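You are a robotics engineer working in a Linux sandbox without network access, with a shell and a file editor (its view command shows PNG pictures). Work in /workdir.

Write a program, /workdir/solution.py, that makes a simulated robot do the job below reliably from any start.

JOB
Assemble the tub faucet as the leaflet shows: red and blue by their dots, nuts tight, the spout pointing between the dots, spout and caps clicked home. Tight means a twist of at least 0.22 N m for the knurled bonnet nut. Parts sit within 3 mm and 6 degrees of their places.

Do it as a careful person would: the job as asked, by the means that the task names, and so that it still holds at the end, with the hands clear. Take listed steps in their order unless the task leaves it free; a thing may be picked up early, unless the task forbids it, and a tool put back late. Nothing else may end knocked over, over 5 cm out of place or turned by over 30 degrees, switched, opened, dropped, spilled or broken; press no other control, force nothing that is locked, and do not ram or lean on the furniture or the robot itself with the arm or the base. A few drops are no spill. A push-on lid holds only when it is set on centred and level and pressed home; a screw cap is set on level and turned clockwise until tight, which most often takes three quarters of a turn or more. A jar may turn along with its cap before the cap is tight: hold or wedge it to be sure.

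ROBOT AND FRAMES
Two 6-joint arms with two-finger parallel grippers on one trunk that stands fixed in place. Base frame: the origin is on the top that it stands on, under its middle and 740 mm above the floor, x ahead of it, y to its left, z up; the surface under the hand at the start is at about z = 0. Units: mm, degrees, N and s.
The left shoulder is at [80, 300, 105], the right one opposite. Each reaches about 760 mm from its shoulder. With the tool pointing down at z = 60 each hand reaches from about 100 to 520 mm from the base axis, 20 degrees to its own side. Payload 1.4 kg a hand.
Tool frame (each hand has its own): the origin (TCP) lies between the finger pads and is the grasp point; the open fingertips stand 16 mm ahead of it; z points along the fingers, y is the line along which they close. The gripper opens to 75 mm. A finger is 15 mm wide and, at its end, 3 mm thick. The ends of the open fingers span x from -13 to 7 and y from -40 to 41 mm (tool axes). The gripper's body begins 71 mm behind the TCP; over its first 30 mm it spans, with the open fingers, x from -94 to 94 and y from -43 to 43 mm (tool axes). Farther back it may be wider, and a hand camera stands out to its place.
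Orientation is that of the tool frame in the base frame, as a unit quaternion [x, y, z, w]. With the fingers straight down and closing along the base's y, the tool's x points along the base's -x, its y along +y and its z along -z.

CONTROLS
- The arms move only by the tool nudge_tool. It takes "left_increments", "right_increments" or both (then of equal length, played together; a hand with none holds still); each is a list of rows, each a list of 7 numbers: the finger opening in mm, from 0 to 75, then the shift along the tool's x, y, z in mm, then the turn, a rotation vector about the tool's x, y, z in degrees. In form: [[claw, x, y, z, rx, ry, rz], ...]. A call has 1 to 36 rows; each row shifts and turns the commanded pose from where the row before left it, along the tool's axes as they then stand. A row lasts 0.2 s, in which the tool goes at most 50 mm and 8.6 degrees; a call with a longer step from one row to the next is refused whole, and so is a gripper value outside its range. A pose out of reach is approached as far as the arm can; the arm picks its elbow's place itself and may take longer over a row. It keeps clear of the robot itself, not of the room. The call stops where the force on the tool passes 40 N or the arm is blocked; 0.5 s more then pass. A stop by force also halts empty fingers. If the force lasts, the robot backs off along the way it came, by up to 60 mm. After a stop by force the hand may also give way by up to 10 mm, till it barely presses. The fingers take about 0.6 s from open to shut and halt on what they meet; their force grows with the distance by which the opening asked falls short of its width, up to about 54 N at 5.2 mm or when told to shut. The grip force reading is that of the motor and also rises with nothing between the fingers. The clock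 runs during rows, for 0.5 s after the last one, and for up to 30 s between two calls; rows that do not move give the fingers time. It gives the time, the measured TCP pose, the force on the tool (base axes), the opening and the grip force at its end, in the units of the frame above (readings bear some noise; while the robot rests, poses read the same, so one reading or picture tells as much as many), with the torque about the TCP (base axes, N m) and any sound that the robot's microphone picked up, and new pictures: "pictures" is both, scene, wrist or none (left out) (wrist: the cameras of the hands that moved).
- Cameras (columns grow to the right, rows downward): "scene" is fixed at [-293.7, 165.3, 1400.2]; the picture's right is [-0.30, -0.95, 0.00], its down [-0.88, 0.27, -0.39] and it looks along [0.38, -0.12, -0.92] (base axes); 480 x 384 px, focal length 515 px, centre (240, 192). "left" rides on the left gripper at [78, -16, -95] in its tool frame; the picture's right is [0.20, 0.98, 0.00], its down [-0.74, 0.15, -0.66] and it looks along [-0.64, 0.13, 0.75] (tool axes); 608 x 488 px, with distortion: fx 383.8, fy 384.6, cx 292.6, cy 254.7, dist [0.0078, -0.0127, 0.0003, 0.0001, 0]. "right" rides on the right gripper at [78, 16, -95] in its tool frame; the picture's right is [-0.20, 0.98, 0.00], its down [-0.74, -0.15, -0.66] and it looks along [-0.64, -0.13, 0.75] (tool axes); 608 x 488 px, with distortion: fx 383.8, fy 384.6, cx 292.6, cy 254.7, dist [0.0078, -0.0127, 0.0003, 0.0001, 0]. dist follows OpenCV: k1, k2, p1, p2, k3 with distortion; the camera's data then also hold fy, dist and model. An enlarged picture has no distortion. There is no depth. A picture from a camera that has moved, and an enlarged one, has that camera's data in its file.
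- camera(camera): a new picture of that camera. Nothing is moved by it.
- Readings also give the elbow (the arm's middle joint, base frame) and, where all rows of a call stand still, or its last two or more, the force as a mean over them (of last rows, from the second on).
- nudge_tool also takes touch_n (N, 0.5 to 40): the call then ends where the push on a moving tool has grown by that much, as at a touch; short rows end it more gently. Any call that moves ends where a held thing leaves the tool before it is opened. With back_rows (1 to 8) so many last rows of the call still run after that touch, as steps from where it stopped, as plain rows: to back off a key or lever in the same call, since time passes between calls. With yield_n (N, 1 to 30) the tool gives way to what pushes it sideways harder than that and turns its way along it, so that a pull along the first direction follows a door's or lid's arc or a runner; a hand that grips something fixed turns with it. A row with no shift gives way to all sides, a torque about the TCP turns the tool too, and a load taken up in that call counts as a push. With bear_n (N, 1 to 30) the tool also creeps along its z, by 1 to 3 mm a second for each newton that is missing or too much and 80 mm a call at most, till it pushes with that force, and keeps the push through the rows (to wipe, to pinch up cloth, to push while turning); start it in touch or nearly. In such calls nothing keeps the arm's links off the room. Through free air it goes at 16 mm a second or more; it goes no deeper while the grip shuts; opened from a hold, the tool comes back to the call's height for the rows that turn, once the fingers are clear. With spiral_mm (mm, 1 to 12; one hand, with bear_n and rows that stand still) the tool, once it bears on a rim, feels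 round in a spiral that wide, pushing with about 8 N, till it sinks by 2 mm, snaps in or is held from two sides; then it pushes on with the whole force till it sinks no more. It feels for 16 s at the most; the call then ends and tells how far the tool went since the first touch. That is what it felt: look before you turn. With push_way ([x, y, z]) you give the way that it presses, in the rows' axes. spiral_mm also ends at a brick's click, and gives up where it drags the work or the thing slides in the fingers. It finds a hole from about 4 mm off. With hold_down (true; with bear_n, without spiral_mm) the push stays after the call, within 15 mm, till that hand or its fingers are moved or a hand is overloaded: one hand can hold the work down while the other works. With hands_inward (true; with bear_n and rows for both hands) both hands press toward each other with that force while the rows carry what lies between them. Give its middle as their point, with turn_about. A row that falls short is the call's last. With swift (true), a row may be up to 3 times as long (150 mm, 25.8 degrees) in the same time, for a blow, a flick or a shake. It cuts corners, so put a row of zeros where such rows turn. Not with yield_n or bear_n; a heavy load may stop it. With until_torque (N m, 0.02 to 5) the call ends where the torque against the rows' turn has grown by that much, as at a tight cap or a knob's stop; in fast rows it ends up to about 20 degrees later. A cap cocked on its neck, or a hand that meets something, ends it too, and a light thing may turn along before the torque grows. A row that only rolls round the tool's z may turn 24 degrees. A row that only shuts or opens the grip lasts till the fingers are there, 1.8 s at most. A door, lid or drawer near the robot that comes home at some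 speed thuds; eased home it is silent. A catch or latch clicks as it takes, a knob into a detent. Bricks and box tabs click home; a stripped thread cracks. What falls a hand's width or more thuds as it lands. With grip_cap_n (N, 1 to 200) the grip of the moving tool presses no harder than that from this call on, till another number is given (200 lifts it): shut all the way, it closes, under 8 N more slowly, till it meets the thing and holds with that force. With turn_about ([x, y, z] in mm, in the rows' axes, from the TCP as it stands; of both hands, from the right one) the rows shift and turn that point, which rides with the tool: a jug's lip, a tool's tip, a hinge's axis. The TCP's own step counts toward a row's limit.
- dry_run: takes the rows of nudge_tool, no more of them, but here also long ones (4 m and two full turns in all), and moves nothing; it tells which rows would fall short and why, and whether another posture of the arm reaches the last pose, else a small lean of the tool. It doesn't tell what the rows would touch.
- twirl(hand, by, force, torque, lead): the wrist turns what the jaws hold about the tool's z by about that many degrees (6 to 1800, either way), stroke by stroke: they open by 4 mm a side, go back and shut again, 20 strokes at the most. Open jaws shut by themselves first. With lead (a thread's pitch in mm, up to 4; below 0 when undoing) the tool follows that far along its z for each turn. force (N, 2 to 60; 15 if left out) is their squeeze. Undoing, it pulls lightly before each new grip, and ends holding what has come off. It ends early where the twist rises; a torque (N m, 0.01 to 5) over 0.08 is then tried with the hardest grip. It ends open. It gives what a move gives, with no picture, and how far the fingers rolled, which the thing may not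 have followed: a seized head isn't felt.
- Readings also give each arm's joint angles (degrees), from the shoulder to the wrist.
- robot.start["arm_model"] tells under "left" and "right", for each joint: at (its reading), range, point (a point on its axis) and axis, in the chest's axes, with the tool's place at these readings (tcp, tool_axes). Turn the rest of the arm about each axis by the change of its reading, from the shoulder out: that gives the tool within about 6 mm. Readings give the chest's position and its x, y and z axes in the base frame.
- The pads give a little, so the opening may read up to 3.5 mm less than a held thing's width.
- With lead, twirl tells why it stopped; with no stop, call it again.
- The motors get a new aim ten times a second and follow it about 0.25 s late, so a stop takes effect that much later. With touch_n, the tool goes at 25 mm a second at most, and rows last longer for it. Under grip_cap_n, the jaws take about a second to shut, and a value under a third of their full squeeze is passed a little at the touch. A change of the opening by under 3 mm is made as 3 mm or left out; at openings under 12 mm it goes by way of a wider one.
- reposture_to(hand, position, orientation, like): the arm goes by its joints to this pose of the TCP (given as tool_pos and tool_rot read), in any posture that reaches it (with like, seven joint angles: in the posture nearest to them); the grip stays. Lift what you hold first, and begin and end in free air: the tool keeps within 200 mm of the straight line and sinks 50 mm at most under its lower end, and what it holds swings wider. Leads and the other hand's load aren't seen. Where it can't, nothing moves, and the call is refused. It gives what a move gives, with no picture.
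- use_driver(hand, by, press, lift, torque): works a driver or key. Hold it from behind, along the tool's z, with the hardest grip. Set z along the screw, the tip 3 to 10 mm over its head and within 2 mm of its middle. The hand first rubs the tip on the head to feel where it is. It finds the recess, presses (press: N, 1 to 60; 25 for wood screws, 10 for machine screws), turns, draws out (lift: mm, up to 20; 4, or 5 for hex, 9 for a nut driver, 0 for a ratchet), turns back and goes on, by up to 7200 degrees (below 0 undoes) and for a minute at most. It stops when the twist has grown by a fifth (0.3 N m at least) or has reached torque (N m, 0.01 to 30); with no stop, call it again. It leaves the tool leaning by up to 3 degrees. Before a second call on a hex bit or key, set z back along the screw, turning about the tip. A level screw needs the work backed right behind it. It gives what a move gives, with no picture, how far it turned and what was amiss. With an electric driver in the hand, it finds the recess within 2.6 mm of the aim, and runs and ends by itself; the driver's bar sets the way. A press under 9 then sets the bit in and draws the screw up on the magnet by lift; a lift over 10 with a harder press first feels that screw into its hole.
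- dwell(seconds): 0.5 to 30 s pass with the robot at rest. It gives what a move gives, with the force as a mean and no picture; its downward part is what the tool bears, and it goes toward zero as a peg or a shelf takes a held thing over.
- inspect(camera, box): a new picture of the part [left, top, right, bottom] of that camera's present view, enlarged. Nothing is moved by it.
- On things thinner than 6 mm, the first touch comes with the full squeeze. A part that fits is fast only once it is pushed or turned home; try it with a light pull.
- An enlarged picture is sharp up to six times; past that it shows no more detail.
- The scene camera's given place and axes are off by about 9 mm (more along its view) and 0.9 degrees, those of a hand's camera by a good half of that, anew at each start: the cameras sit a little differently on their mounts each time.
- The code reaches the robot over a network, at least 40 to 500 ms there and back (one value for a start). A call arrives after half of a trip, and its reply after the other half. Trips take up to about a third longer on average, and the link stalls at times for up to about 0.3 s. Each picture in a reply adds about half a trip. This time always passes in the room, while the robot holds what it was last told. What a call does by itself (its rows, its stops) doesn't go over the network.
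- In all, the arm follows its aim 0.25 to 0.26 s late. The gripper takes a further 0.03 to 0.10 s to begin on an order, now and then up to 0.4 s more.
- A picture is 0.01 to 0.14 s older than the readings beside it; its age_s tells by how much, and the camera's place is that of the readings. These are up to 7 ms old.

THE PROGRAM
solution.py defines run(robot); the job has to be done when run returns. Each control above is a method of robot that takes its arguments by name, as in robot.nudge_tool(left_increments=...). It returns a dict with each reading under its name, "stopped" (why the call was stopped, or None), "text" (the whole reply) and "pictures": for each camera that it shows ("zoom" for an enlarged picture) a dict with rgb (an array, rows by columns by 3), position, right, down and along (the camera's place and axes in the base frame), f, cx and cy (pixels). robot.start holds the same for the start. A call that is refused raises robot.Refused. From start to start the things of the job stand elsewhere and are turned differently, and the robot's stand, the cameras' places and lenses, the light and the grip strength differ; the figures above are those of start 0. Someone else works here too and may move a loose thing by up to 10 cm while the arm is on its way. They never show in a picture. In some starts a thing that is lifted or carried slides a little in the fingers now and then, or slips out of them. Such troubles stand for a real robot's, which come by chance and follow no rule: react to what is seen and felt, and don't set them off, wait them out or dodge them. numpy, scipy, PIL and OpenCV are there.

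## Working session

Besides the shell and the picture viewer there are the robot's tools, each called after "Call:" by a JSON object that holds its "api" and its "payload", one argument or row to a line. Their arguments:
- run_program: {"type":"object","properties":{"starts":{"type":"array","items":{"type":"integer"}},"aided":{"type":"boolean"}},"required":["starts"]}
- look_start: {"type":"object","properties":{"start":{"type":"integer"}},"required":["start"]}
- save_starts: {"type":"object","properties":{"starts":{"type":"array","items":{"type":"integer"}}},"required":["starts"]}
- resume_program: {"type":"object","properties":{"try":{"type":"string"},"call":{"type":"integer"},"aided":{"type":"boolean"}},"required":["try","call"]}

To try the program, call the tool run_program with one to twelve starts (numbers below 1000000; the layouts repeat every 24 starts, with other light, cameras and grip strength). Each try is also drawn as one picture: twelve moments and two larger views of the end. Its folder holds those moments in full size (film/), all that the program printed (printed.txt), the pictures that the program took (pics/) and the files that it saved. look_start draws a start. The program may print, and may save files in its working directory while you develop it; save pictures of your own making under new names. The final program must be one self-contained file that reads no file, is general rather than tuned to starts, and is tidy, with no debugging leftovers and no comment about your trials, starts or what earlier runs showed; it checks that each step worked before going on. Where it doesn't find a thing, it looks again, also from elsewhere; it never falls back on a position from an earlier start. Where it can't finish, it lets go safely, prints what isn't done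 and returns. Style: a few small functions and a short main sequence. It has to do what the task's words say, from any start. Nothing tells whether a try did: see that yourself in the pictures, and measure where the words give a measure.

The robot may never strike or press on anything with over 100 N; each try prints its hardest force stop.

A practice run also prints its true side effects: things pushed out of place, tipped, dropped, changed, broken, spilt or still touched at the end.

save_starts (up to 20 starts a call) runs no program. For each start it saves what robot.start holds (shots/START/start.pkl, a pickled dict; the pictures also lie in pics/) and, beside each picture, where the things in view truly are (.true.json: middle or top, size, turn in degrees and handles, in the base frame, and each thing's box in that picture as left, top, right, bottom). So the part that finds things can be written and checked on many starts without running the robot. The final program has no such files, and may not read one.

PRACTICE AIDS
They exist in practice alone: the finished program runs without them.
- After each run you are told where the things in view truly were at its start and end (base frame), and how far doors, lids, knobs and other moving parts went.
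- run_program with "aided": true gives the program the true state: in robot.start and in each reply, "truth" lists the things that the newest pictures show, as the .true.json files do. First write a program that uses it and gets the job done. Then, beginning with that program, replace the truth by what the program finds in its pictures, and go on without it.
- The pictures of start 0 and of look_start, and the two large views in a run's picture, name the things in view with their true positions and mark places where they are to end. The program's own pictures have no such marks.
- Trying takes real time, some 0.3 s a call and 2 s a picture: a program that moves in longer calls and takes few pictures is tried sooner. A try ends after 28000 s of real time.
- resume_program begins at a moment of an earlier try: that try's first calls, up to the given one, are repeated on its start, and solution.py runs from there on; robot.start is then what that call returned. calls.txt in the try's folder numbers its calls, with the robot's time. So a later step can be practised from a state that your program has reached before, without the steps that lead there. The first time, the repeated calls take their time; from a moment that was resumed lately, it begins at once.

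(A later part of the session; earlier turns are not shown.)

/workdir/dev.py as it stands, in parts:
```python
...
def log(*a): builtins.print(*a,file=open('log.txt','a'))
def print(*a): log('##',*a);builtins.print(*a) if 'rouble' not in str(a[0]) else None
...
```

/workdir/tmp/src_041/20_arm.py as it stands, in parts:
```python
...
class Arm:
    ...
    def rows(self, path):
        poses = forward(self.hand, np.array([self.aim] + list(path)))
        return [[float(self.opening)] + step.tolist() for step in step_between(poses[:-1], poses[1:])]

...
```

```bash
cd /workdir && cat dev.py && cat tmp/tr.sh tmp/l.sh && tmp/tr.sh 041
```

```text
import pickle,time,os,traceback,resource,builtins
np.set_printoptions(precision=1,suppress=True,linewidth=200)
def log(*a): builtins.print(*a,file=open('log.txt','a'))
def print(*a): log('##',*a);builtins.print(*a) if 'rouble' not in str(a[0]) else None
class Spy:
    def __init__(s,r): s.r=r;s.start=r.start;s.Refused=r.Refused;s.n=0;s.truth={};s.now=[];s.t=0;s.see(r.start)
    def see(s,o):
        s.t=o.get('time',s.t)
        if o.get('truth'): s.now=o['truth']
        for t in o.get('truth') or []: s.truth[(t['name'],tuple(t['centre']))]=t
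    def __getattr__(s,k):
        def f(**kw):
            try: o=getattr(s.r,k)(**kw)
            except s.Refused as e: log('   ! REFUSED',s.n,k,e);raise
            s.n+=1;s.see(o)
            odd=[l for l in o['text'].split('\n') if not l.startswith(('stops so far','left_','right_','time','chest','taken','left joints','right joints')) and 'every row is in' not in l]
            if odd: log('   !',s.n,k,str(odd)[:260])
            return o
        return f
KIND={'valve cartridge':'cartridge','valve cover':'cover','crystal knob':'knob','spout flange':'flange','knurled bonnet nut':'nut','index cap':'cap','diverter button':'button','arched spout':'spout','spout holder':'holder','faucet deck plate':'plate'}
def state(a,tag,want=None):
    r=a.reply;T=a.tcp();P=T@a.held.hold if a.held else T
    log(f'  [{a.robot.n}] {tag}',P[:3,3],'' if want is None else f'miss {P[:3,3]-want[:3,3]}','F',r[a.hand+'_wrist_force'],r[a.hand+'_wrist_torque'][2],'w',a.width)
def near_truth(rb,kind,p,pool=None):
    c=[t for t in (pool or rb.now) if KIND.get(t['name'])==kind]
    if not c: return None
    t=min(c,key=lambda t:norm(np.array(t['centre'])-p));return t['centre'],t['foot_top_z'],t['tilt'],t['yaw']
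def tilt_of(P): return round(float(np.degrees(np.arccos(np.clip(P[2,2],-1,1)))),1)
def yaw_of(P): return round(float(np.degrees(np.arctan2(P[1,0],P[0,0]))),1)
def plain(o): return {k:v for k,v in vars(o).items() if k not in('robot','other','held','reply','shape')}
def save(b,tag):
    rb=b.robot
    pickle.dump((rb.n,b.calibration.guess,[plain(a) for a in b.arms],[plain(t) for t in b.things],{k:getattr(b,k) for k in('fixed','table','valves','eyes','doubt')},[a.held and b.things.index(a.held) for a in b.arms]),open(f'{tag}.pkl','wb'));log('SAVED',tag,rb.n,'t',rb.t,'cpu',round(time.process_time()),'MB',resource.getrusage(0).ru_maxrss//1024)
def restore(rb,f):
    start=rb.start;rb.start=pickle.load(open('/workdir/shots/0/start.pkl','rb'));b=Bench(rb);rb.start=start
    rb.n,b.calibration.guess,A,T,D,H=pickle.load(open(f,'rb'));vars(b).update(D)
    for o,d in zip(b.arms+b.things,A+T): vars(o).update(d)
    for a,h in zip(b.arms,H): a.held=None if h is None else b.things[h]
    return b
def after(name):
    def deco(g):
        f=globals()[name]
        def w(*a,**k):
            r=f(*a,**k);g(r,*a,**k);return r
        globals()[name]=w
    return deco
def keep(tag,v,a,**k):
    d={x:y for x,y in vars(v).items() if x not in('arm','rgb','room','hues')};d['png']=cv2.imencode('.jpg',v.rgb,[1,97,cv2.IMWRITE_JPEG_SAMPLING_FACTOR,cv2.IMWRITE_JPEG_SAMPLING_FACTOR_444])[1];d.update(k);d['tint']=a.tint;d['truth']=a.robot.now
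    os.makedirs('views',exist_ok=True);pickle.dump(d,open(f'views/{a.robot.n:04d}_{tag}.pkl','wb'))
def centre_of(th,P): return apply(P,(0,-57.5,60) if th.kind=='spout' else (0,0,getattr(th,'height',0)/2))
@after('see_hold')
def _(r,b,a):
    P=a.tcp()@a.held.hold;c=centre_of(a.held,P);t=near_truth(a.robot,a.held.kind,c)
    for k,v in enumerate(r): keep(f'hold{k or ""}_'+a.held.kind,v,v.arm,part=P,kind=a.held.kind)
    log(f'  [{a.robot.n}] inhand {a.held.rated:.2f}',c,'tilt',tilt_of(P),'tcp in part',inv(a.held.hold)[2,3].round(1),'w',a.width,'' if t is None else f'err {c-t[0]} true tilt {t[2]}'+(f' yaw {yaw_of(P)} {t[3]}' if a.holds_spout() else ''))
@after('choose')
def _(r,b,th,goal): log(' plan',th.name,r[0].hand,'lean',np.degrees(np.arctan2(-r[1][2,0],-r[1][2,2])).round(),'at',th.pose[:3,3],'relay',None if r[2] is None else (r[2][:2,3],yaw_of(inv(goal)@r[2])))
@after('sight')
def _(r,b,a,seat): log('  sight',r[:3,3],'moved',(r-seat)[:2,3],'aside',((a.tcp()@a.held.hold)-seat)[:2,3],'rated',np.round(FITTED[-5:],2).tolist())
FITTED=[]
@after('fit')
def _(r,*a,**k): FITTED.append(rating(r[1]));del FITTED[:-5]
@after('enter')
def _(r,b,a,seat): state(a,f'enter {r} depth {depth_in(a,seat):.1f}',seat)
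@after('bear')
def _(r,a,pose,pt,push): state(a,f'bear {norm(push):.0f}',pose@a.held.hold if a.held else pose)
@after('let_go')
def _(r,a,pose):
    v=look(a);th=[t for t in BENCH.things if t.pose is pose][0];keep('left_'+th.kind,v,a,part=pose,kind=th.kind)
    log('  left',th.kind,centre_of(th,pose),yaw_of(pose),'truth',near_truth(a.robot,th.kind,centre_of(th,pose)))
@after('stroke_for')
def _(r,*a): log(' stroke',r[0].hand,'lean',180-tilt_of(r[1][0]),'span',5*len(r[1])-5)
@after('screw')
def _(r,a,nut,poses): log(f'  [{a.robot.n}] screw',r,nut.turned,'torque',a.torque,'most',max(TORQUES[:-1],default=0),'F',round(a.force),'w',a.width);TORQUES.clear()
TORQUES=[]
@after('follow')
def _(r,a,*x,**k):
    if a.opening==0 and not a.held: TORQUES.append(abs(a.torque))
_confirm=confirm
def confirm(b,th,v):
    old=th.pose;keep('rest_'+th.kind,v,v.arm,part=old,kind=th.kind)
    try: _confirm(b,th,v)
    finally:
        r,p=settle(th,old if th.pose is None else th.pose,[v]);p=p if th.pose is None else th.pose;c=centre_of(th,p);t=near_truth(b.robot,th.kind,c)
        log(f'  [{b.robot.n}] settle {r:.2f} moved',(p-old)[:3,3],yaw_of(inv(old)@p),'' if t is None else f'err {c-t[0]} yaw {yaw_of(p)} {t[3]}')
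@after('on_peg')
def _(r,th,goal,V): log('  on_peg',len(V),np.round(r,2).tolist())
@after('search_spout')
def _(r,b): log('  spout NONE',b.spout.rated) if b.spout.pose is None else log('  on_post',round(b.spout.rated,2),centre_of(b.spout,b.spout.pose),yaw_of(b.spout.pose),tilt_of(b.spout.pose),near_truth(b.robot,'spout',centre_of(b.spout,b.spout.pose)))
def show(b,things):
    out=''
    for th in things:
        if th.pose is None: out+=f'{th.kind[:3]} NONE ';continue
        c=centre_of(th,th.pose);t=near_truth(b.robot,th.kind,c,list(b.robot.truth.values()))
        out+=f'{th.kind[:3]} {th.rated:.2f}'+('' if t is None else f'/{norm((c-t[0])[:2]):.0f}')+' '
    log(' found',out.replace(' 0.',' .'))
@after('find_all')
def _(r,b,v): show(b,b.things)
@after('examine')
def _(r,b,th,lead):
    c=apply(lead,th.centre);log('  examine',round(th.rated,2),None if th.pose is None else (apply(th.pose,th.centre),tilt_of(th.pose)),'truth',near_truth(b.robot,th.kind,c))
@after('rest_for')
def _(r,b,a,rest): log('  rest',r[:3,3],'tilt',tilt_of(r),'tool',180-tilt_of(r@inv(a.held.hold)))
@after('search')
def _(r,b,th): show(b,[th])
@after('look_at')
def _(r,b,place,*a,**kw):
    log(f'  [{b.robot.n}] looked at',place,[v.arm.hand[0]+str(round(norm(v.eye-place))) for v in r])
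    for k,v in enumerate(r): keep(f'look{k}',v,v.arm)
_attempt=attempt
def attempt(b,step,*things):
    global BENCH;BENCH=b;tag='_'.join([step.__name__]+[t.name.replace(' ','_') for t in things]);log('STEP',tag);TORQUES.clear()
    r=_attempt(b,step,*things);save(b,tag)
    if step is find_things: b.calibration.views.clear();b.calibration.marks.clear();b.calibration.matches.clear()
    return r
_run=run
def run(robot):
    try: _run(Spy(robot))
    except Exception: log(traceback.format_exc());builtins.print('CRASH',traceback.format_exc()[-300:])
@after('lift')
def _(r,a):
    if a.holds_spout():
        a.robot.camera(camera='scene');P=a.tcp()@a.held.hold
        log('  lifted',centre_of(a.held,P),yaw_of(P),tilt_of(P),'w',a.width,near_truth(a.robot,'spout',P[:3,3]),near_truth(a.robot,'holder',P[:3,3]))
_take=take
def take(b,a,th,way):
    try: _take(b,a,th,way)
    except Trouble as e:
        if 'get round' in str(e): state(a,'blocked',th.pose@way);log('   q',a.q,'aim-q',a.aim-a.q,'want-q',a.joints_for(th.pose@way)-a.q,'creeps',np.array(CREEPS[-6:]).round(1).tolist());keep('blocked_'+th.kind,look(a),a,part=th.pose,kind=th.kind)
        raise
CREEPS=[]
@after('creep')
def _(r,a,pose,pt,*x): CREEPS.append(apply(a.tcp(),pt)-apply(pose,pt));del CREEPS[:-6]
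#!/bin/bash
for d in /workdir/runs/$1_start*; do echo "== ${d##*start}"; grep -h "##\|STEP\|leant\|Traceback" $d/log.txt | grep -B1 "##\|leant\|Traceback" | grep -v "^--\|retire\|assembled" | cut -c1-110 | uniq -c | sed 's/^ *1 / /; s/## trouble://'; done
#!/bin/bash
# l.sh run start from_pattern to_pattern [grep -v pattern]
sed -n "/$3/,/${4:-zzzz}/p" /workdir/runs/$1_start$2/log.txt | grep -v "SAVED\|${5:-zzzz}" | sed 's/  */ /g; s/\[ /[/g; s/ \]/]/g' | cut -c1-${W:-150}
== 101
 STEP put_on_red_cartridge
  the red cartridge is not seen on its seat
 STEP put_on_blue_cartridge
  a move was stopped (stopped in row 19 (left hand): the held thing left the tool; the commanded pos
  a move was stopped (stopped in row 12 (left hand): the held thing left the tool; the commanded pos
  the blue cartridge is not seen on its seat
== 128
 STEP put_spout_on_spout
    ! 791 nudge_tool ['the left forearm leant on something, up to 5 N']
    ! 840 nudge_tool ['the left forearm leant on something, up to 5 N']
    ! 842 nudge_tool ['the left forearm leant on something, up to 6 N']
== 78
 STEP put_on_red_knob
  the red knob is no longer where it was
== 79
 STEP put_on_red_knob
  a move was stopped (stopped in row 5 (left hand): the held thing left the tool; the commanded pose
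 STEP put_on_flange
  a move was stopped (stopped in row 7 (right hand): the arm was blocked; the commanded pose is now 
  the flange is not in the fingers
      2  the flange is not to be found
  the flange is not in the fingers
      2  the flange is not to be found
 ## Not done: put the flange on, put the spout on, put the button on
== 81
 STEP put_on_blue_cover
  a move was stopped (stopped in row 7 (right hand): the held thing left the tool; the commanded pos
== 82
 STEP put_on_red_nut
  the red nut is no longer where it was
 STEP put_spout_on_spout
 ## a look is left out: the right arm finds no free way
== 85
 STEP put_on_blue_cover
  the fingers do not get round the blue cover
 STEP put_on_red_cap
  the fingers do not get round the red cap
 STEP put_on_flange
  the fingers do not get round the flange
== 86
 STEP put_on_red_nut
  the red nut is no longer where it was
== 94
 STEP put_on_blue_cartridge
      6  no hand gets hold of the blue cartridge
 STEP put_on_flange
  a move was stopped (stopped in row 16 (right hand): the held thing left the tool; the commanded po
 STEP put_spout_on_spout
 ## a look is left out: the right arm finds no free way
 STEP put_on_button
  the button is no longer where it was
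      2 ## a look is left out: the right arm finds no free way
  no hand gets hold of the button
== 98
 STEP put_spout_on_spout
  the spout does not go home
```

```bash
cd /workdir && W=170 tmp/l.sh 041 79 "STEP put_on_flange" "not in the fingers" | head -40; cat src/65_search.py
```

```text
STEP put_on_flange
 plan flange right lean 42.0 at [625.1 -164.7 -0.2] relay None
 [773] settle 0.37 moved [-2.2 -0.2 -1.8] 0.0 err [-1.2 -0.8 -2.5] yaw 0.0 -20.0
 [778] inhand 0.51 [595.9 -188.7 48.5] tilt 1.9 tcp in part 19.8 w 52.4 err [-0.1 -0.7 -0.5] true tilt 1
 [782] inhand 0.57 [312.9 206. 100.] tilt 1.9 tcp in part 19.8 w 52.4 err [-1.1 0. -1.] true tilt 1
 sight [316.2 210.6 46.2] moved [-0.2 0.3] aside [-3.6 -4.4] rated [0.45, 0.44, 0.46, 0.43, 0.46]
 [788] enter True depth 3.7 [316. 211. 82.1] miss [-0.2 0.4 35.8] F [-1.1, -3.8, 0.5] 0.0 w 52.4
 [790] bear 6 [317.3 212.2 75.1] miss [1.1 1.6 0.6] F [0.1, -2.3, 5.7] 0.0 w 51.2
 [791] bear 10 [315.7 211.2 74.1] miss [-0.5 0.6 0.6] F [-0.3, -0.5, 9.6] -0.07 w 51.2
 [792] bear 15 [315.6 210.3 73.7] miss [-0.6 -0.3 1.1] F [0.3, 2.8, 12.7] -0.02 w 51.2
 [793] bear 20 [313.3 209. 68.3] miss [-2.9 -1.6 -3.9] F [-1.8, -1.6, 20.0] -0.05 w 51.2
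 [794] bear 20 [315.1 208. 69.] miss [-1.1 -2.6 2.2] F [0.7, 2.0, 17.9] 0.0 w 51.2
 [795] bear 24 [312.1 207.8 59.3] miss [-4.1 -2.8 -8.2] F [-2.0, -1.1, 24.1] -0.04 w 51.2
 [796] bear 24 [313.3 208.1 65.4] miss [-2.9 -2.5 7.6] F [0.8, 0.4, 22.5] 0.03 w 51.2
 ! 797 nudge_tool ['stopped in row 7 (right hand): the arm was blocked; the commanded pose is now the measured one']
## trouble: a move was stopped (stopped in row 7 (right hand): the arm was blocked; the commanded pose is now the measured one)
 left flange [316.4 210.3 79.6] -88.9 truth ([318.0, 213.0, 84.0], [66.0, 103.0], 25, -22.0)
 [812] looked at [316.4 210.3 51.7] ['l229', 'l229', 'l230']
 on_peg 3 [0.28, 27.39]
 plan flange left lean 0.0 at [316.4 210.3 73.6] relay None
 [815] settle 0.18 moved [1. -1. -0.2] -0.0 err [-0.6 -3.7 -5.1] yaw -88.9 -22.0
## trouble: the flange is not in the fingers
# ---------------------------------------------------------------- looking for things


def assign(bench, things, views, within=True):
    """Gives each of these round parts its own place, so that they fit the views best on the whole."""
    shares = {level: hue_shares(views, level) for level in {thing.level for thing in things}}
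    allowed, places, seen, options = bench.bare(*things) & within, [], {}, {}
    for row, thing in enumerate(things):
        if (thing.kind, thing.hues) not in seen:
            seen[thing.kind, thing.hues] = sightings(thing, shares[thing.level], views, allowed)
        for rated, pose in seen[thing.kind, thing.hues]:
            column = next((k for k, place in enumerate(places) if norm(place - middle(pose)) < 28), len(places))
            places[column:column + 1] = [middle(pose)]
            options[row, column] = best([(rated, pose), options.get((row, column), (0.0, None))])
    worth = np.full((len(things), len(places) + len(things)), 0.08)
    for cell, (rated, _) in options.items():
        worth[cell] = max(rated, 0.08)
    for thing, cell in zip(things, zip(*linear_sum_assignment(np.sqrt(worth), maximize=True))):
        thing.rated, thing.pose = options[cell] if worth[cell] > 0.08 else (0.0, None)


def find_spout(bench, views, within=True):
    """Finds the holder and the spout on it."""
    holder, spout = bench.holder, bench.spout
    rated, pose = find_board(holder, views, bench.bare(holder, spout, *bench.loose()) & within)
    if holder.pose is None or rated > 0.2:
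        holder.rated, holder.pose = rated, pose
    seat = holder.pose @ shift(SEAT)
    near = nearest_views(views, apply(seat, (0, -60, 80)), 5)
    spout.rated, spout.pose = best([settle(spout, seat @ spin(2, turn), near, (3, 2, 1.5, 1)) for turn in range(-9, 10, 3)])


def spout_pegs(bench):
    return goal_of(bench, bench.spout), bench.holder.pose @ shift(SEAT)


def search_pegs(bench):
    """Looks for the spout on the post or on its holder; it may have swung round there, and then tips forward a little."""
    spout, holder, seat, found = bench.spout, bench.holder, goal_of(bench, bench.spout), []
    if is_near(spout.last, seat):
        with keeping_off(bench, *spout_solids(spout.last)):
            views = [view for slope in (50, 0) for view in look_at(bench, apply(spout.last, SPOUT_CENTRE), 3, 290, slope)]
    else:
        with keeping_off(bench, drum(holder.pose, 190, 140)):
            views = [view for far in (290, 400) for view in look_at(bench, holder.pose[:3, 3] + 60 * UP, 3, far)]
        find_spout(bench, views, around(holder.pose[:3, 3], 260))
        seat, found = holder.pose @ shift(SEAT), [(spout.rated + 0.06, spout.pose)]
    guesses = seat @ spin(2, np.arange(0, 360, 4.0)) @ shift(1.5 * UP) @ spin(0, 4)
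    return best(found + [settle(spout, guess, views, (4, 2.5, 1.5, 1), (1.5, 1.5, 1, 2, 2, 3)) for guess in guesses])


def search_fallen(bench):
    """Looks for the spout on all that lies round the place where it was."""
    spout, place = bench.spout, apply(bench.spout.last, SPOUT_CENTRE) * [1, 1, 0]
    known = bench.blocks(spout, bench.plate, bench.holder)
    with keeping_off(bench, drum(shift(place), 200, 140)):
        views = leave_out(look_at(bench, place, 3, 370) + look_at(bench, place, 3, 370, 35), known, 6)
        _, pose = settle_fallen(spout, chrome_poses(views, bench.table & around(place, 280)), views)
        views = views[::2] + leave_out(look_at(bench, apply(pose, SPOUT_CENTRE), 4, 290, 35), known, 6)
    rated, pose = settle_fallen(spout, [pose], views)
    return rated - 0.03, pose


def search_spout(bench):
    spout = bench.spout
    found = search_pegs(bench) if any(is_near(spout.last, peg) for peg in spout_pegs(bench)) else (-1.0, None)
    spout.rated, pose = found if found[0] > 0.25 else best([found, search_fallen(bench)])
    spout.fallen = all(norm((pose - peg)[:3, 3]) > 15 for peg in spout_pegs(bench))
    spout.pose = pose if spout.rated > 0.17 else None


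def find_all(bench, views):
    bench.plate.rated, bench.plate.pose = find_board(bench.plate, views, bench.bare(*bench.things))
    redness = dot_redness(bench.plate.pose, views)
    bench.valves = dict(zip(("red", "blue") if redness[0] > redness[1] else ("blue", "red"), (-VALVE, VALVE)))
    find_spout(bench, views)
    assign(bench, bench.loose(), views)


def take_stock(bench, views, spots):
    for arm in bench.arms:
        arm.tint = table_tint([view for view in views if view.arm is arm])
    for view in views:
        view.hues = hues(view)
    bench.table = table_top(views)
    if (spots[:, 2] > DECK + 15).sum() > 25:
        foot, width = leaflet_pose(spots)
        bench.fixed.append(block(foot @ shift((0, LEAFLET[1] / 2, 0)), (width,) + LEAFLET[1:]))
    find_all(bench, views)


def look_closer(bench):
    """Close pictures of the holder, the plate and all doubtful parts; till then the spout may be anywhere on its holder."""
    with keeping_off(bench, drum(bench.holder.pose, 105, 140)):
        views = look_at(bench, bench.holder.pose[:3, 3] + 95 * UP, 3, 290)
        for arm in bench.arms:
            views += study_plate(bench, arm)
        doubtful = [middle(thing.pose) for thing in bench.loose() if 0 < thing.rated < 0.25]
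        for place in sorted(doubtful, key=lambda place: place[1]):
            if sum(norm(view.eye - place) < 330 for view in nearest_views(views, place)) < 2:
                views += look_at(bench, place, 2)
    return views


def find_things(bench):
    views = survey(bench.arms)
    take_stock(bench, views, bench.calibration.begin(views))
    for view in look_closer(bench):
        bench.calibration.add(view)
    bench.calibration.solve((0.4, 0.2, 0.12, 0.08))
    find_all(bench, bench.calibration.views)
    if any(thing.pose is None for thing in bench.loose()):
        assign(bench, bench.loose(), bench.calibration.views + sweep(bench))


def find_plate_again(bench):
    """Looks whether the plate has been moved, with all that is on it."""
    plate, on_it = bench.plate, [thing for thing in bench.parts if thing.mounted and thing.pose is not None]
    views = look_at(bench, apply(plate.pose, (0, 0, DECK)), 3, 370)
    kept = settle(plate, plate.pose, views)
    rated, pose = best([kept, find_board(plate, views, bench.bare(plate, *on_it) & around(middle(plate.pose), 320))])
    pose = pose @ spin(2, 180 * (pose[:3, 0] @ plate.pose[:3, 0] < 0))
    if rated > 0.25 and norm(step_between(plate.pose, pose)) > 3:
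        for thing in on_it + [plate]:
            thing.pose = pose @ inv(plate.pose) @ thing.pose
    bench.doubt = False


def sweep(bench):
    """Close pictures of the whole table."""
    places = [(x, y, 0) for y in (-500, -250, 0, 250, 500) for x in (130, 380, 630)]
    return [view for place in places if (bench.bare() & around(np.array(place), 60)).any()
            for view in look_at(bench, np.array(place), 2, 300)]


def leave_out(views, blocks, margin=2.0):
    """Leaves out of these pictures the pixels that look at one of the blocks."""
    for view in views:
        rays = view.rays(np.indices(view.room.shape[::-1]).T[::4, ::4])
        for frame, half, radius in blocks:
            faces = np.outer((-1, 1), half + (radius, radius, 0) + margin) - apply(frame, view.eye)
            depths = faces[:, None, None] / (rays @ frame[:3, :3].T + 1e-9)
            hit = depths.max(0).min(-1) > np.maximum(depths.min(0).max(-1), 0)
            view.hues[cv2.resize(np.uint8(hit), view.room.shape[::-1]) > 0] = 0
        view.room = view.hues > 0
    return views


def on_boards(bench, thing, views):
    """How well a part fits at the free places of the plate and the holder near where it was."""
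    places = np.vstack([apply(board.pose, np.mgrid[-x / 2:x / 2:9, -y / 2:y / 2:9, top:top + 1].reshape(3, -1).T)
                        for board in (bench.plate, bench.holder) for x, y, top in [BOARDS[board.kind]]])
    free = np.min([distance(solid, places + 8 * UP) for solid in bench.blocks(thing)], 0) > 7
    near = norm(places - middle(thing.last) * [1, 1, 0], axis=1) < 220
    return [settle(thing, shift(place), nearest_views(views, place, 4), (6, 4, 2.5, 1.5)) for place in places[free & near]]


def leads(bench, thing):
    """Yields lists of places where a lost part may be: near where it was, on the boards, under the deck, anywhere."""
    views = []
    if thing.last is not None:
        for reach in (130, 260):
            views += look_at(bench, middle(thing.last) * [1, 1, 0], 3, 180 + reach)
            yield sightings(thing, hue_shares(views, thing.level), views, bench.bare(thing) & around(middle(thing.last), reach))
        yield on_boards(bench, thing, views)
        for place in apply(bench.plate.pose, list(itertools.product((-90, 90), (-55, 55), [5]))):
            low = leave_out(look_at(bench, place, 3, 290, 45), [deck(bench.plate.pose)])
            yield sightings(thing, hue_shares(low, thing.level), low, bench.bare(thing, under_deck=True) & around(place, 120))
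    assign(bench, bench.loose(), views + sweep(bench))
    yield [(thing.rated, thing.pose)]


def examine(bench, thing, lead):
    """Tells from enlarged pictures whether the part is at a place, and which way up it lies there."""
    place, level = apply(lead, thing.centre), underside(thing, lead)
    shape, thing.pose = np.vstack([thing.shape] + IN_KNOB * (thing.kind == "knob")), lead
    del bench.eyes[1:]
    views = look_at(bench, place, 4, 230, 45, enlarged=True)
    views = leave_out(views, [deck(bench.plate.pose)]) if level < 10 else views

    def matched(guess):
        pose, agreement = fit(shape, guess, views, (4, 4, 0.8, 0, 0, 6), (6, 4, 2.5, 1.5), shift(place))
        for k, view in enumerate(views):
            agreement[k] = fit(shape, pose, [view], (2, 2, 3, 0, 0, 0), (3, 2, 1.2, 0.8), view.pose)[1]
        return rating(agreement) * np.sqrt(agreement[:, 1].sum()), rating(agreement), pose

    for turns, aside in ((np.arange(0, 360, 72), 5), (np.arange(0, 360, 20), 1.5)):
        feet = np.r_[place[:2], level] + aside * spin(2, turns)[:, :3, 0]
        guesses = np.vstack([resting(thing, feet, turns, tilt) for tilt in TILTS.get(thing.kind, (0, 90, 180))])
        _, thing.rated, seen = best([matched(guess) for guess in guesses])
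        place = apply(seen, thing.centre)
    thing.pose = seen if thing.rated > (0.14 if thing.kind in ("knob", "cover") else 0.22) else None


def search_round(bench, thing):
    tried = []
    for found in leads(bench, thing):
        fresh = [lead for lead in found if lead[0] > 0.1 and not any(is_near(lead[1], other, 15) for other in tried)]
        if fresh:
            thing.rated, lead = best(fresh)
            tried.append(lead)
            if thing.kind != "cartridge":
                examine(bench, thing, lead)
            elif thing.rated > 0.15:
                thing.pose = lead
        if thing.pose is not None:
            place = apply(thing.pose, thing.centre)
            thing.covered = place[2] < FEET and distance(deck(bench.plate.pose), np.r_[place[:2], FEET]) < thing.radius
            return


def search(bench, thing):
    """Looks for a part that is not where it was."""
    if thing is bench.spout:
        search_spout(bench)
    else:
        search_round(bench, thing)
    if thing.pose is None:
        raise Trouble(f"the {thing.name} is not to be found")
```

```bash
cd /workdir && cat > tmp/m15.py <<'EOF'
import re,glob,collections
for kind in('flange','nut','cover'):
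    n=0;rows=[]
    for f in sorted(glob.glob('runs/0[34]*_start*/log.txt')):
        t=open(f).read()
        for m in re.finditer(r'STEP put_on_(?:red_|blue_)?'+kind+r'\n(.*?)(?=SAVED)',t,re.S):
            s=m.group(1)
            for e in re.finditer(r'enter True depth ([\d.]+).*?\n(.*?)(?=  left|## trouble)',s,re.S):
                b=re.findall(r'bear (\d+) \[\s*(\S+)\s+(\S+)\s+([^\]\s]+)\s*\] miss.*?F \[(.*?)\].*?w (\S+)',e.group(2))
                n+=1
                lean=re.findall(r'lean (\S+)',s[:e.start()])
                tip=re.findall(r'tcp in part (\S+)',s[:e.start()])
                if len(b)>1: rows.append((f[5:-8],lean[-1:],tip[-1:],[(int(x[0]),float(x[3])) for x in b]))
    print(kind,n,len(rows))
    for r in rows: print('  ',*r)
EOF
python3 tmp/m15.py | cut -c1-220
```

```text
flange 71 2
   041_start79 ['42.0'] ['19.8'] [(6, 75.1), (10, 74.1), (15, 73.7), (20, 68.3), (20, 69.0), (24, 59.3), (24, 65.4)]
   041_start81 ['0.0'] ['16.3'] [(6, 49.6), (10, 49.2), (15, 48.8)]
nut 96 6
   030_start39 ['32.0'] ['20.2'] [(6, 66.0), (10, 64.5), (10, 64.9), (15, 64.2)]
   036_start64 ['32.0'] ['20.2'] [(6, 66.0), (10, 65.1), (15, 63.0)]
   036_start64 ['16.0'] ['20.8'] [(6, 64.8), (10, 61.3)]
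   037_start104 ['16.0'] ['19.8'] [(6, 64.6), (10, 60.7)]
   041_start101 ['0.0'] ['20.0'] [(6, 66.2), (6, 66.2), (10, 65.6), (15, 64.5)]
   041_start86 ['16.0'] ['17.2'] [(6, 65.3), (10, 65.0), (15, 64.6)]
cover 96 3
   036_start67 ['8.0'] ['33.1'] [(6, 50.3), (10, 48.8)]
   036_start67 ['-20.0'] ['28.1'] [(6, 50.1), (6, 50.4), (10, 49.3), (10, 49.0)]
   041_start101 ['16.0'] ['29.1'] [(6, 49.1), (6, 48.8), (10, 48.6)]
```

```bash
cd /workdir && W=170 tmp/l.sh 041 94 "STEP put_on_blue_cartridge" "STEP put_on_red_nut" | head -70; W=170 tmp/l.sh 041 94 "STEP put_on_button" "STEP retire" | head -50
```

```text
STEP put_on_blue_cartridge
## trouble: no hand gets hold of the blue cartridge
 [96] looked at [144. 402.4 0.] ['r372', 'r369', 'r371']
 found car .43/2 
## trouble: no hand gets hold of the blue cartridge
 [108] looked at [143. 401.9 0.] ['r370', 'r372', 'r469']
 found car .48/2 
## trouble: no hand gets hold of the blue cartridge
 [118] looked at [294.1 94.9 46.5] ['r370', 'r369', 'r368']
 [125] looked at [145.1 403.4 0.] ['r470', 'r470', 'r471']
 found car .41/1 
## trouble: no hand gets hold of the blue cartridge
 [137] looked at [144.2 403.5 0.] ['r468', 'r371', 'r472']
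 found car .30/2 
## trouble: no hand gets hold of the blue cartridge
 [147] looked at [145.4 400.6 0.] ['r469', 'r370', 'r369']
 found car .38/2 
## trouble: no hand gets hold of the blue cartridge
 [157] looked at [142.2 401.4 0.] ['r369', 'r369', 'r369']
 found car .46/2 
 plan blue cartridge left lean -87.0 at [132.9 399.5 10.8] relay None
 [163] settle 0.54 moved [1.4 4.5 0.] -0.0 err [1.1 2.6 -0.2] yaw 16.6 -74.0
 [170] inhand 0.67 [170.2 436.9 69.5] tilt 96.5 tcp in part 55.3 w 6.6 err [0.2 2.9 1.5] true tilt 93
 rest [302.1 -43.2 11.] tilt 90.0 tool 6.699999999999989
 [174] inhand 0.70 [270.4 -33.6 66.7] tilt 88.8 tcp in part 55.6 w 6.6 err [-1.6 0.4 1.7] true tilt 86
 left cartridge [262.7 -30.8 11.] -105.0 truth ([263.0, -29.0, 11.0], [-1.0, 24.0], 90, -105.0)
 [188] looked at [292.1 -38.7 0.] ['r290', 'r290', 'r290']
 found car .33/2 
 plan blue cartridge left lean -50.0 at [299.5 -41.5 12.] relay None
 [193] settle 0.50 moved [2.7 -0.2 -0.7] 0.0 err [0.1 -2.1 0.3] yaw 164.9 -105.0
 [204] inhand 0.62 [228.7 -15.7 70.5] tilt 88.4 tcp in part 48.8 w 7.0 err [-0.3 -0.7 0.5] true tilt 90
 [208] inhand 0.86 [163. 130.8 121.3] tilt 1.1 tcp in part 49.0 w 7.0 err [-1. -0.2 0.3] true tilt 2
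 sight [179.7 101.8 50.5] moved [0.4 0.6] aside [-16. 30.4] rated [0.44, 0.19, 0.18, 0.22, 0.17]
 [214] bear 7 [179.8 102.7 58.] miss [0.1 0.8 -3.5] F [1.3, -3.3, 3.9] -0.05 w 6.6
 [214] enter True depth 7.9 [179.8 102.7 58.] miss [0.1 0.8 7.5] F [1.3, -3.3, 3.9] -0.05 w 6.6
 [215] bear 6 [179. 101.3 54.9] miss [-0.7 -0.5 -1.6] F [-1.8, -0.2, 4.4] -0.03 w 6.6
 [216] bear 6 [179.3 102.2 50.4] miss [-0.4 0.4 -3.] F [-1.8, -1.6, 4.5] 0.06 w 6.6
 [217] bear 10 [179.9 101.8 48.7] miss [0.2 -0. -0.2] F [3.6, 1.4, 10.9] 0.01 w 6.6
 [218] bear 15 [180. 102.6 46.7] miss [0.3 0.7 -0.5] F [1.0, 1.9, 18.4] -0.06 w 6.6
 left cartridge [179.3 101.2 91.] 176.8 truth ([180.0, 102.0, 91.0], [50.0, 131.0], 1, -123.0)
 on_peg 1 [0.76, 0.77]
STEP put_on_red_nut
STEP put_on_button
 plan button left lean -32.0 at [-0.6 370.8 -0.] relay None
 [913] settle 0.00 moved [0.3 0.3 -0.] 0.0 err [-192.3 92.1 -0.5] yaw 0.0 25.0
## trouble: the button is no longer where it was
## a look is left out: the right arm finds no free way
 [922] looked at [-0.6 370.8 0.] ['r368', 'r468']
 [922] looked at [58.4 399.6 8.4] []
 examine 0.0 None truth ([192.0, 279.0, 9.0], [0.0, 17.0], 0, 25.0)
 [928] looked at [-0.6 370.8 0.] ['r469', 'r369', 'r470']
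 ! 931 inspect ['3.01 times; it has an f, cx and cy of its own']
 ! 935 inspect ['3.01 times; it has an f, cx and cy of its own']
## a look is left out: the right arm finds no free way
 ! 938 inspect ['3.01 times; it has an f, cx and cy of its own']
 [938] looked at [62.5 409.4 8.4] ['r369', 'r471', 'r468']
 examine 0.14 None truth ([192.0, 279.0, 9.0], [0.0, 17.0], 0, 25.0)
 [946] looked at [387. 144.8 5.5] ['l289', 'l289', 'l372']
 [953] looked at [381. 35. 5.5] ['r287', 'r291', 'r290']
 [960] looked at [207.3 154.7 5.5] ['l289', 'l289', 'l289']
 ! 965 inspect ['3.01 times; it has an f, cx and cy of its own']
 ! 968 inspect ['3.01 times; it has an f, cx and cy of its own']
 ! 972 inspect ['3.01 times; it has an f, cx and cy of its own']
 ! 976 inspect ['3.01 times; it has an f, cx and cy of its own']
 [976] looked at [190. 277.5 8.1] ['r286', 'r367', 'r289', 'r288']
 examine 0.65 (array([192.5, 279. , 5.6]), 0.0) truth ([192.0, 279.0, 9.0], [0.0, 17.0], 0, 25.0)
 found but .65/1 
## trouble: no hand gets hold of the button
 [987] looked at [192.5 279. 0.] ['r286', 'r370', 'r366']
 ! 990 inspect ['3.01 times; it has an f, cx and cy of its own']
 ! 993 inspect ['3.01 times; it has an f, cx and cy of its own']
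 ! 997 inspect ['3.01 times; it has an f, cx and cy of its own']
 ! 1001 inspect ['3.01 times; it has an f, cx and cy of its own']
 [1001] looked at [193. 278.6 7.7] ['r283', 'r367', 'r292', 'r375']
 examine 0.66 (array([192.3, 278.7, 6.2]), 0.0) truth ([192.0, 279.0, 9.0], [0.0, 17.0], 0, 25.0)
 found but .66/0 
 plan button left lean 0.0 at [192.3 278.7 -2.3] relay (array([290., -60.]), -176.7)
 [1005] settle 0.28 moved [-0.1 0.4 0.2] 0.0 err [0.3 0.1 -2.6] yaw 59.4 25.0
 [1010] inhand 0.65 [194.4 277.5 56.9] tilt 0.4 tcp in part 18.3 w 16.0 err [0.4 0.5 -1.1] true tilt 1
 rest [290. -60. 0.] tilt 0.0 tool 0.0
 [1013] inhand 0.68 [289.9 -58. 57.9] tilt 0.7 tcp in part 17.9 w 16.0 err [-1.1 -1. -1.1] true tilt 0
 left button [290.7 -60.1 8.5] -24.0 truth ([293.0, -60.0, 9.0], [0.0, 17.0], 0, -58.0)
 plan button left lean 16.0 at [290.7 -60.1 0.] relay None
 [1022] settle 0.30 moved [2. -2.2 0.] 0.0 err [-0.3 -2.3 -0.5] yaw -24.0 -58.0
 [1033] inhand 0.73 [286.2 -50. 58.8] tilt 0.5 tcp in part 19.5 w 16.0 err [1.2 -1. 0.8] true tilt 0
 [1036] inhand 0.78 [297.1 154.7 204.3] tilt 1.0 tcp in part 18.2 w 16.0 err [-0.9 0.7 0.3] true tilt 1
 sight [297. 154.7 169.5] moved [-0.5 2.2] aside [-0.2 2.2] rated [0.46, 0.11, 0.15, 0.42, 0.11]
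 [1044] bear 7 [296.6 153.9 170.2] miss [-0.4 -0.8 -3.6] F [2.1, -0.4, 6.1] 0.05 w 16.0
 [1044] enter True depth 7.0 [296.6 153.9 170.2] miss [-0.4 -0.8 0.7] F [2.1, -0.4, 6.1] 0.05 w 16.0
 [1045] bear 6 [296.9 154. 170.6] miss [-0.1 -0.7 1.8] F [0.5, -1.3, 9.2] 0.0 w 16.0
 [1046] bear 10 [296.5 153.9 169.3] miss [-0.5 -0.8 0.2] F [-0.6, 0.5, 8.7] 0.03 w 16.0
 [1047] bear 10 [296.8 154. 169.6] miss [-0.2 -0.7 1.9] F [2.4, -0.6, 12.0] -0.03 w 16.0
```

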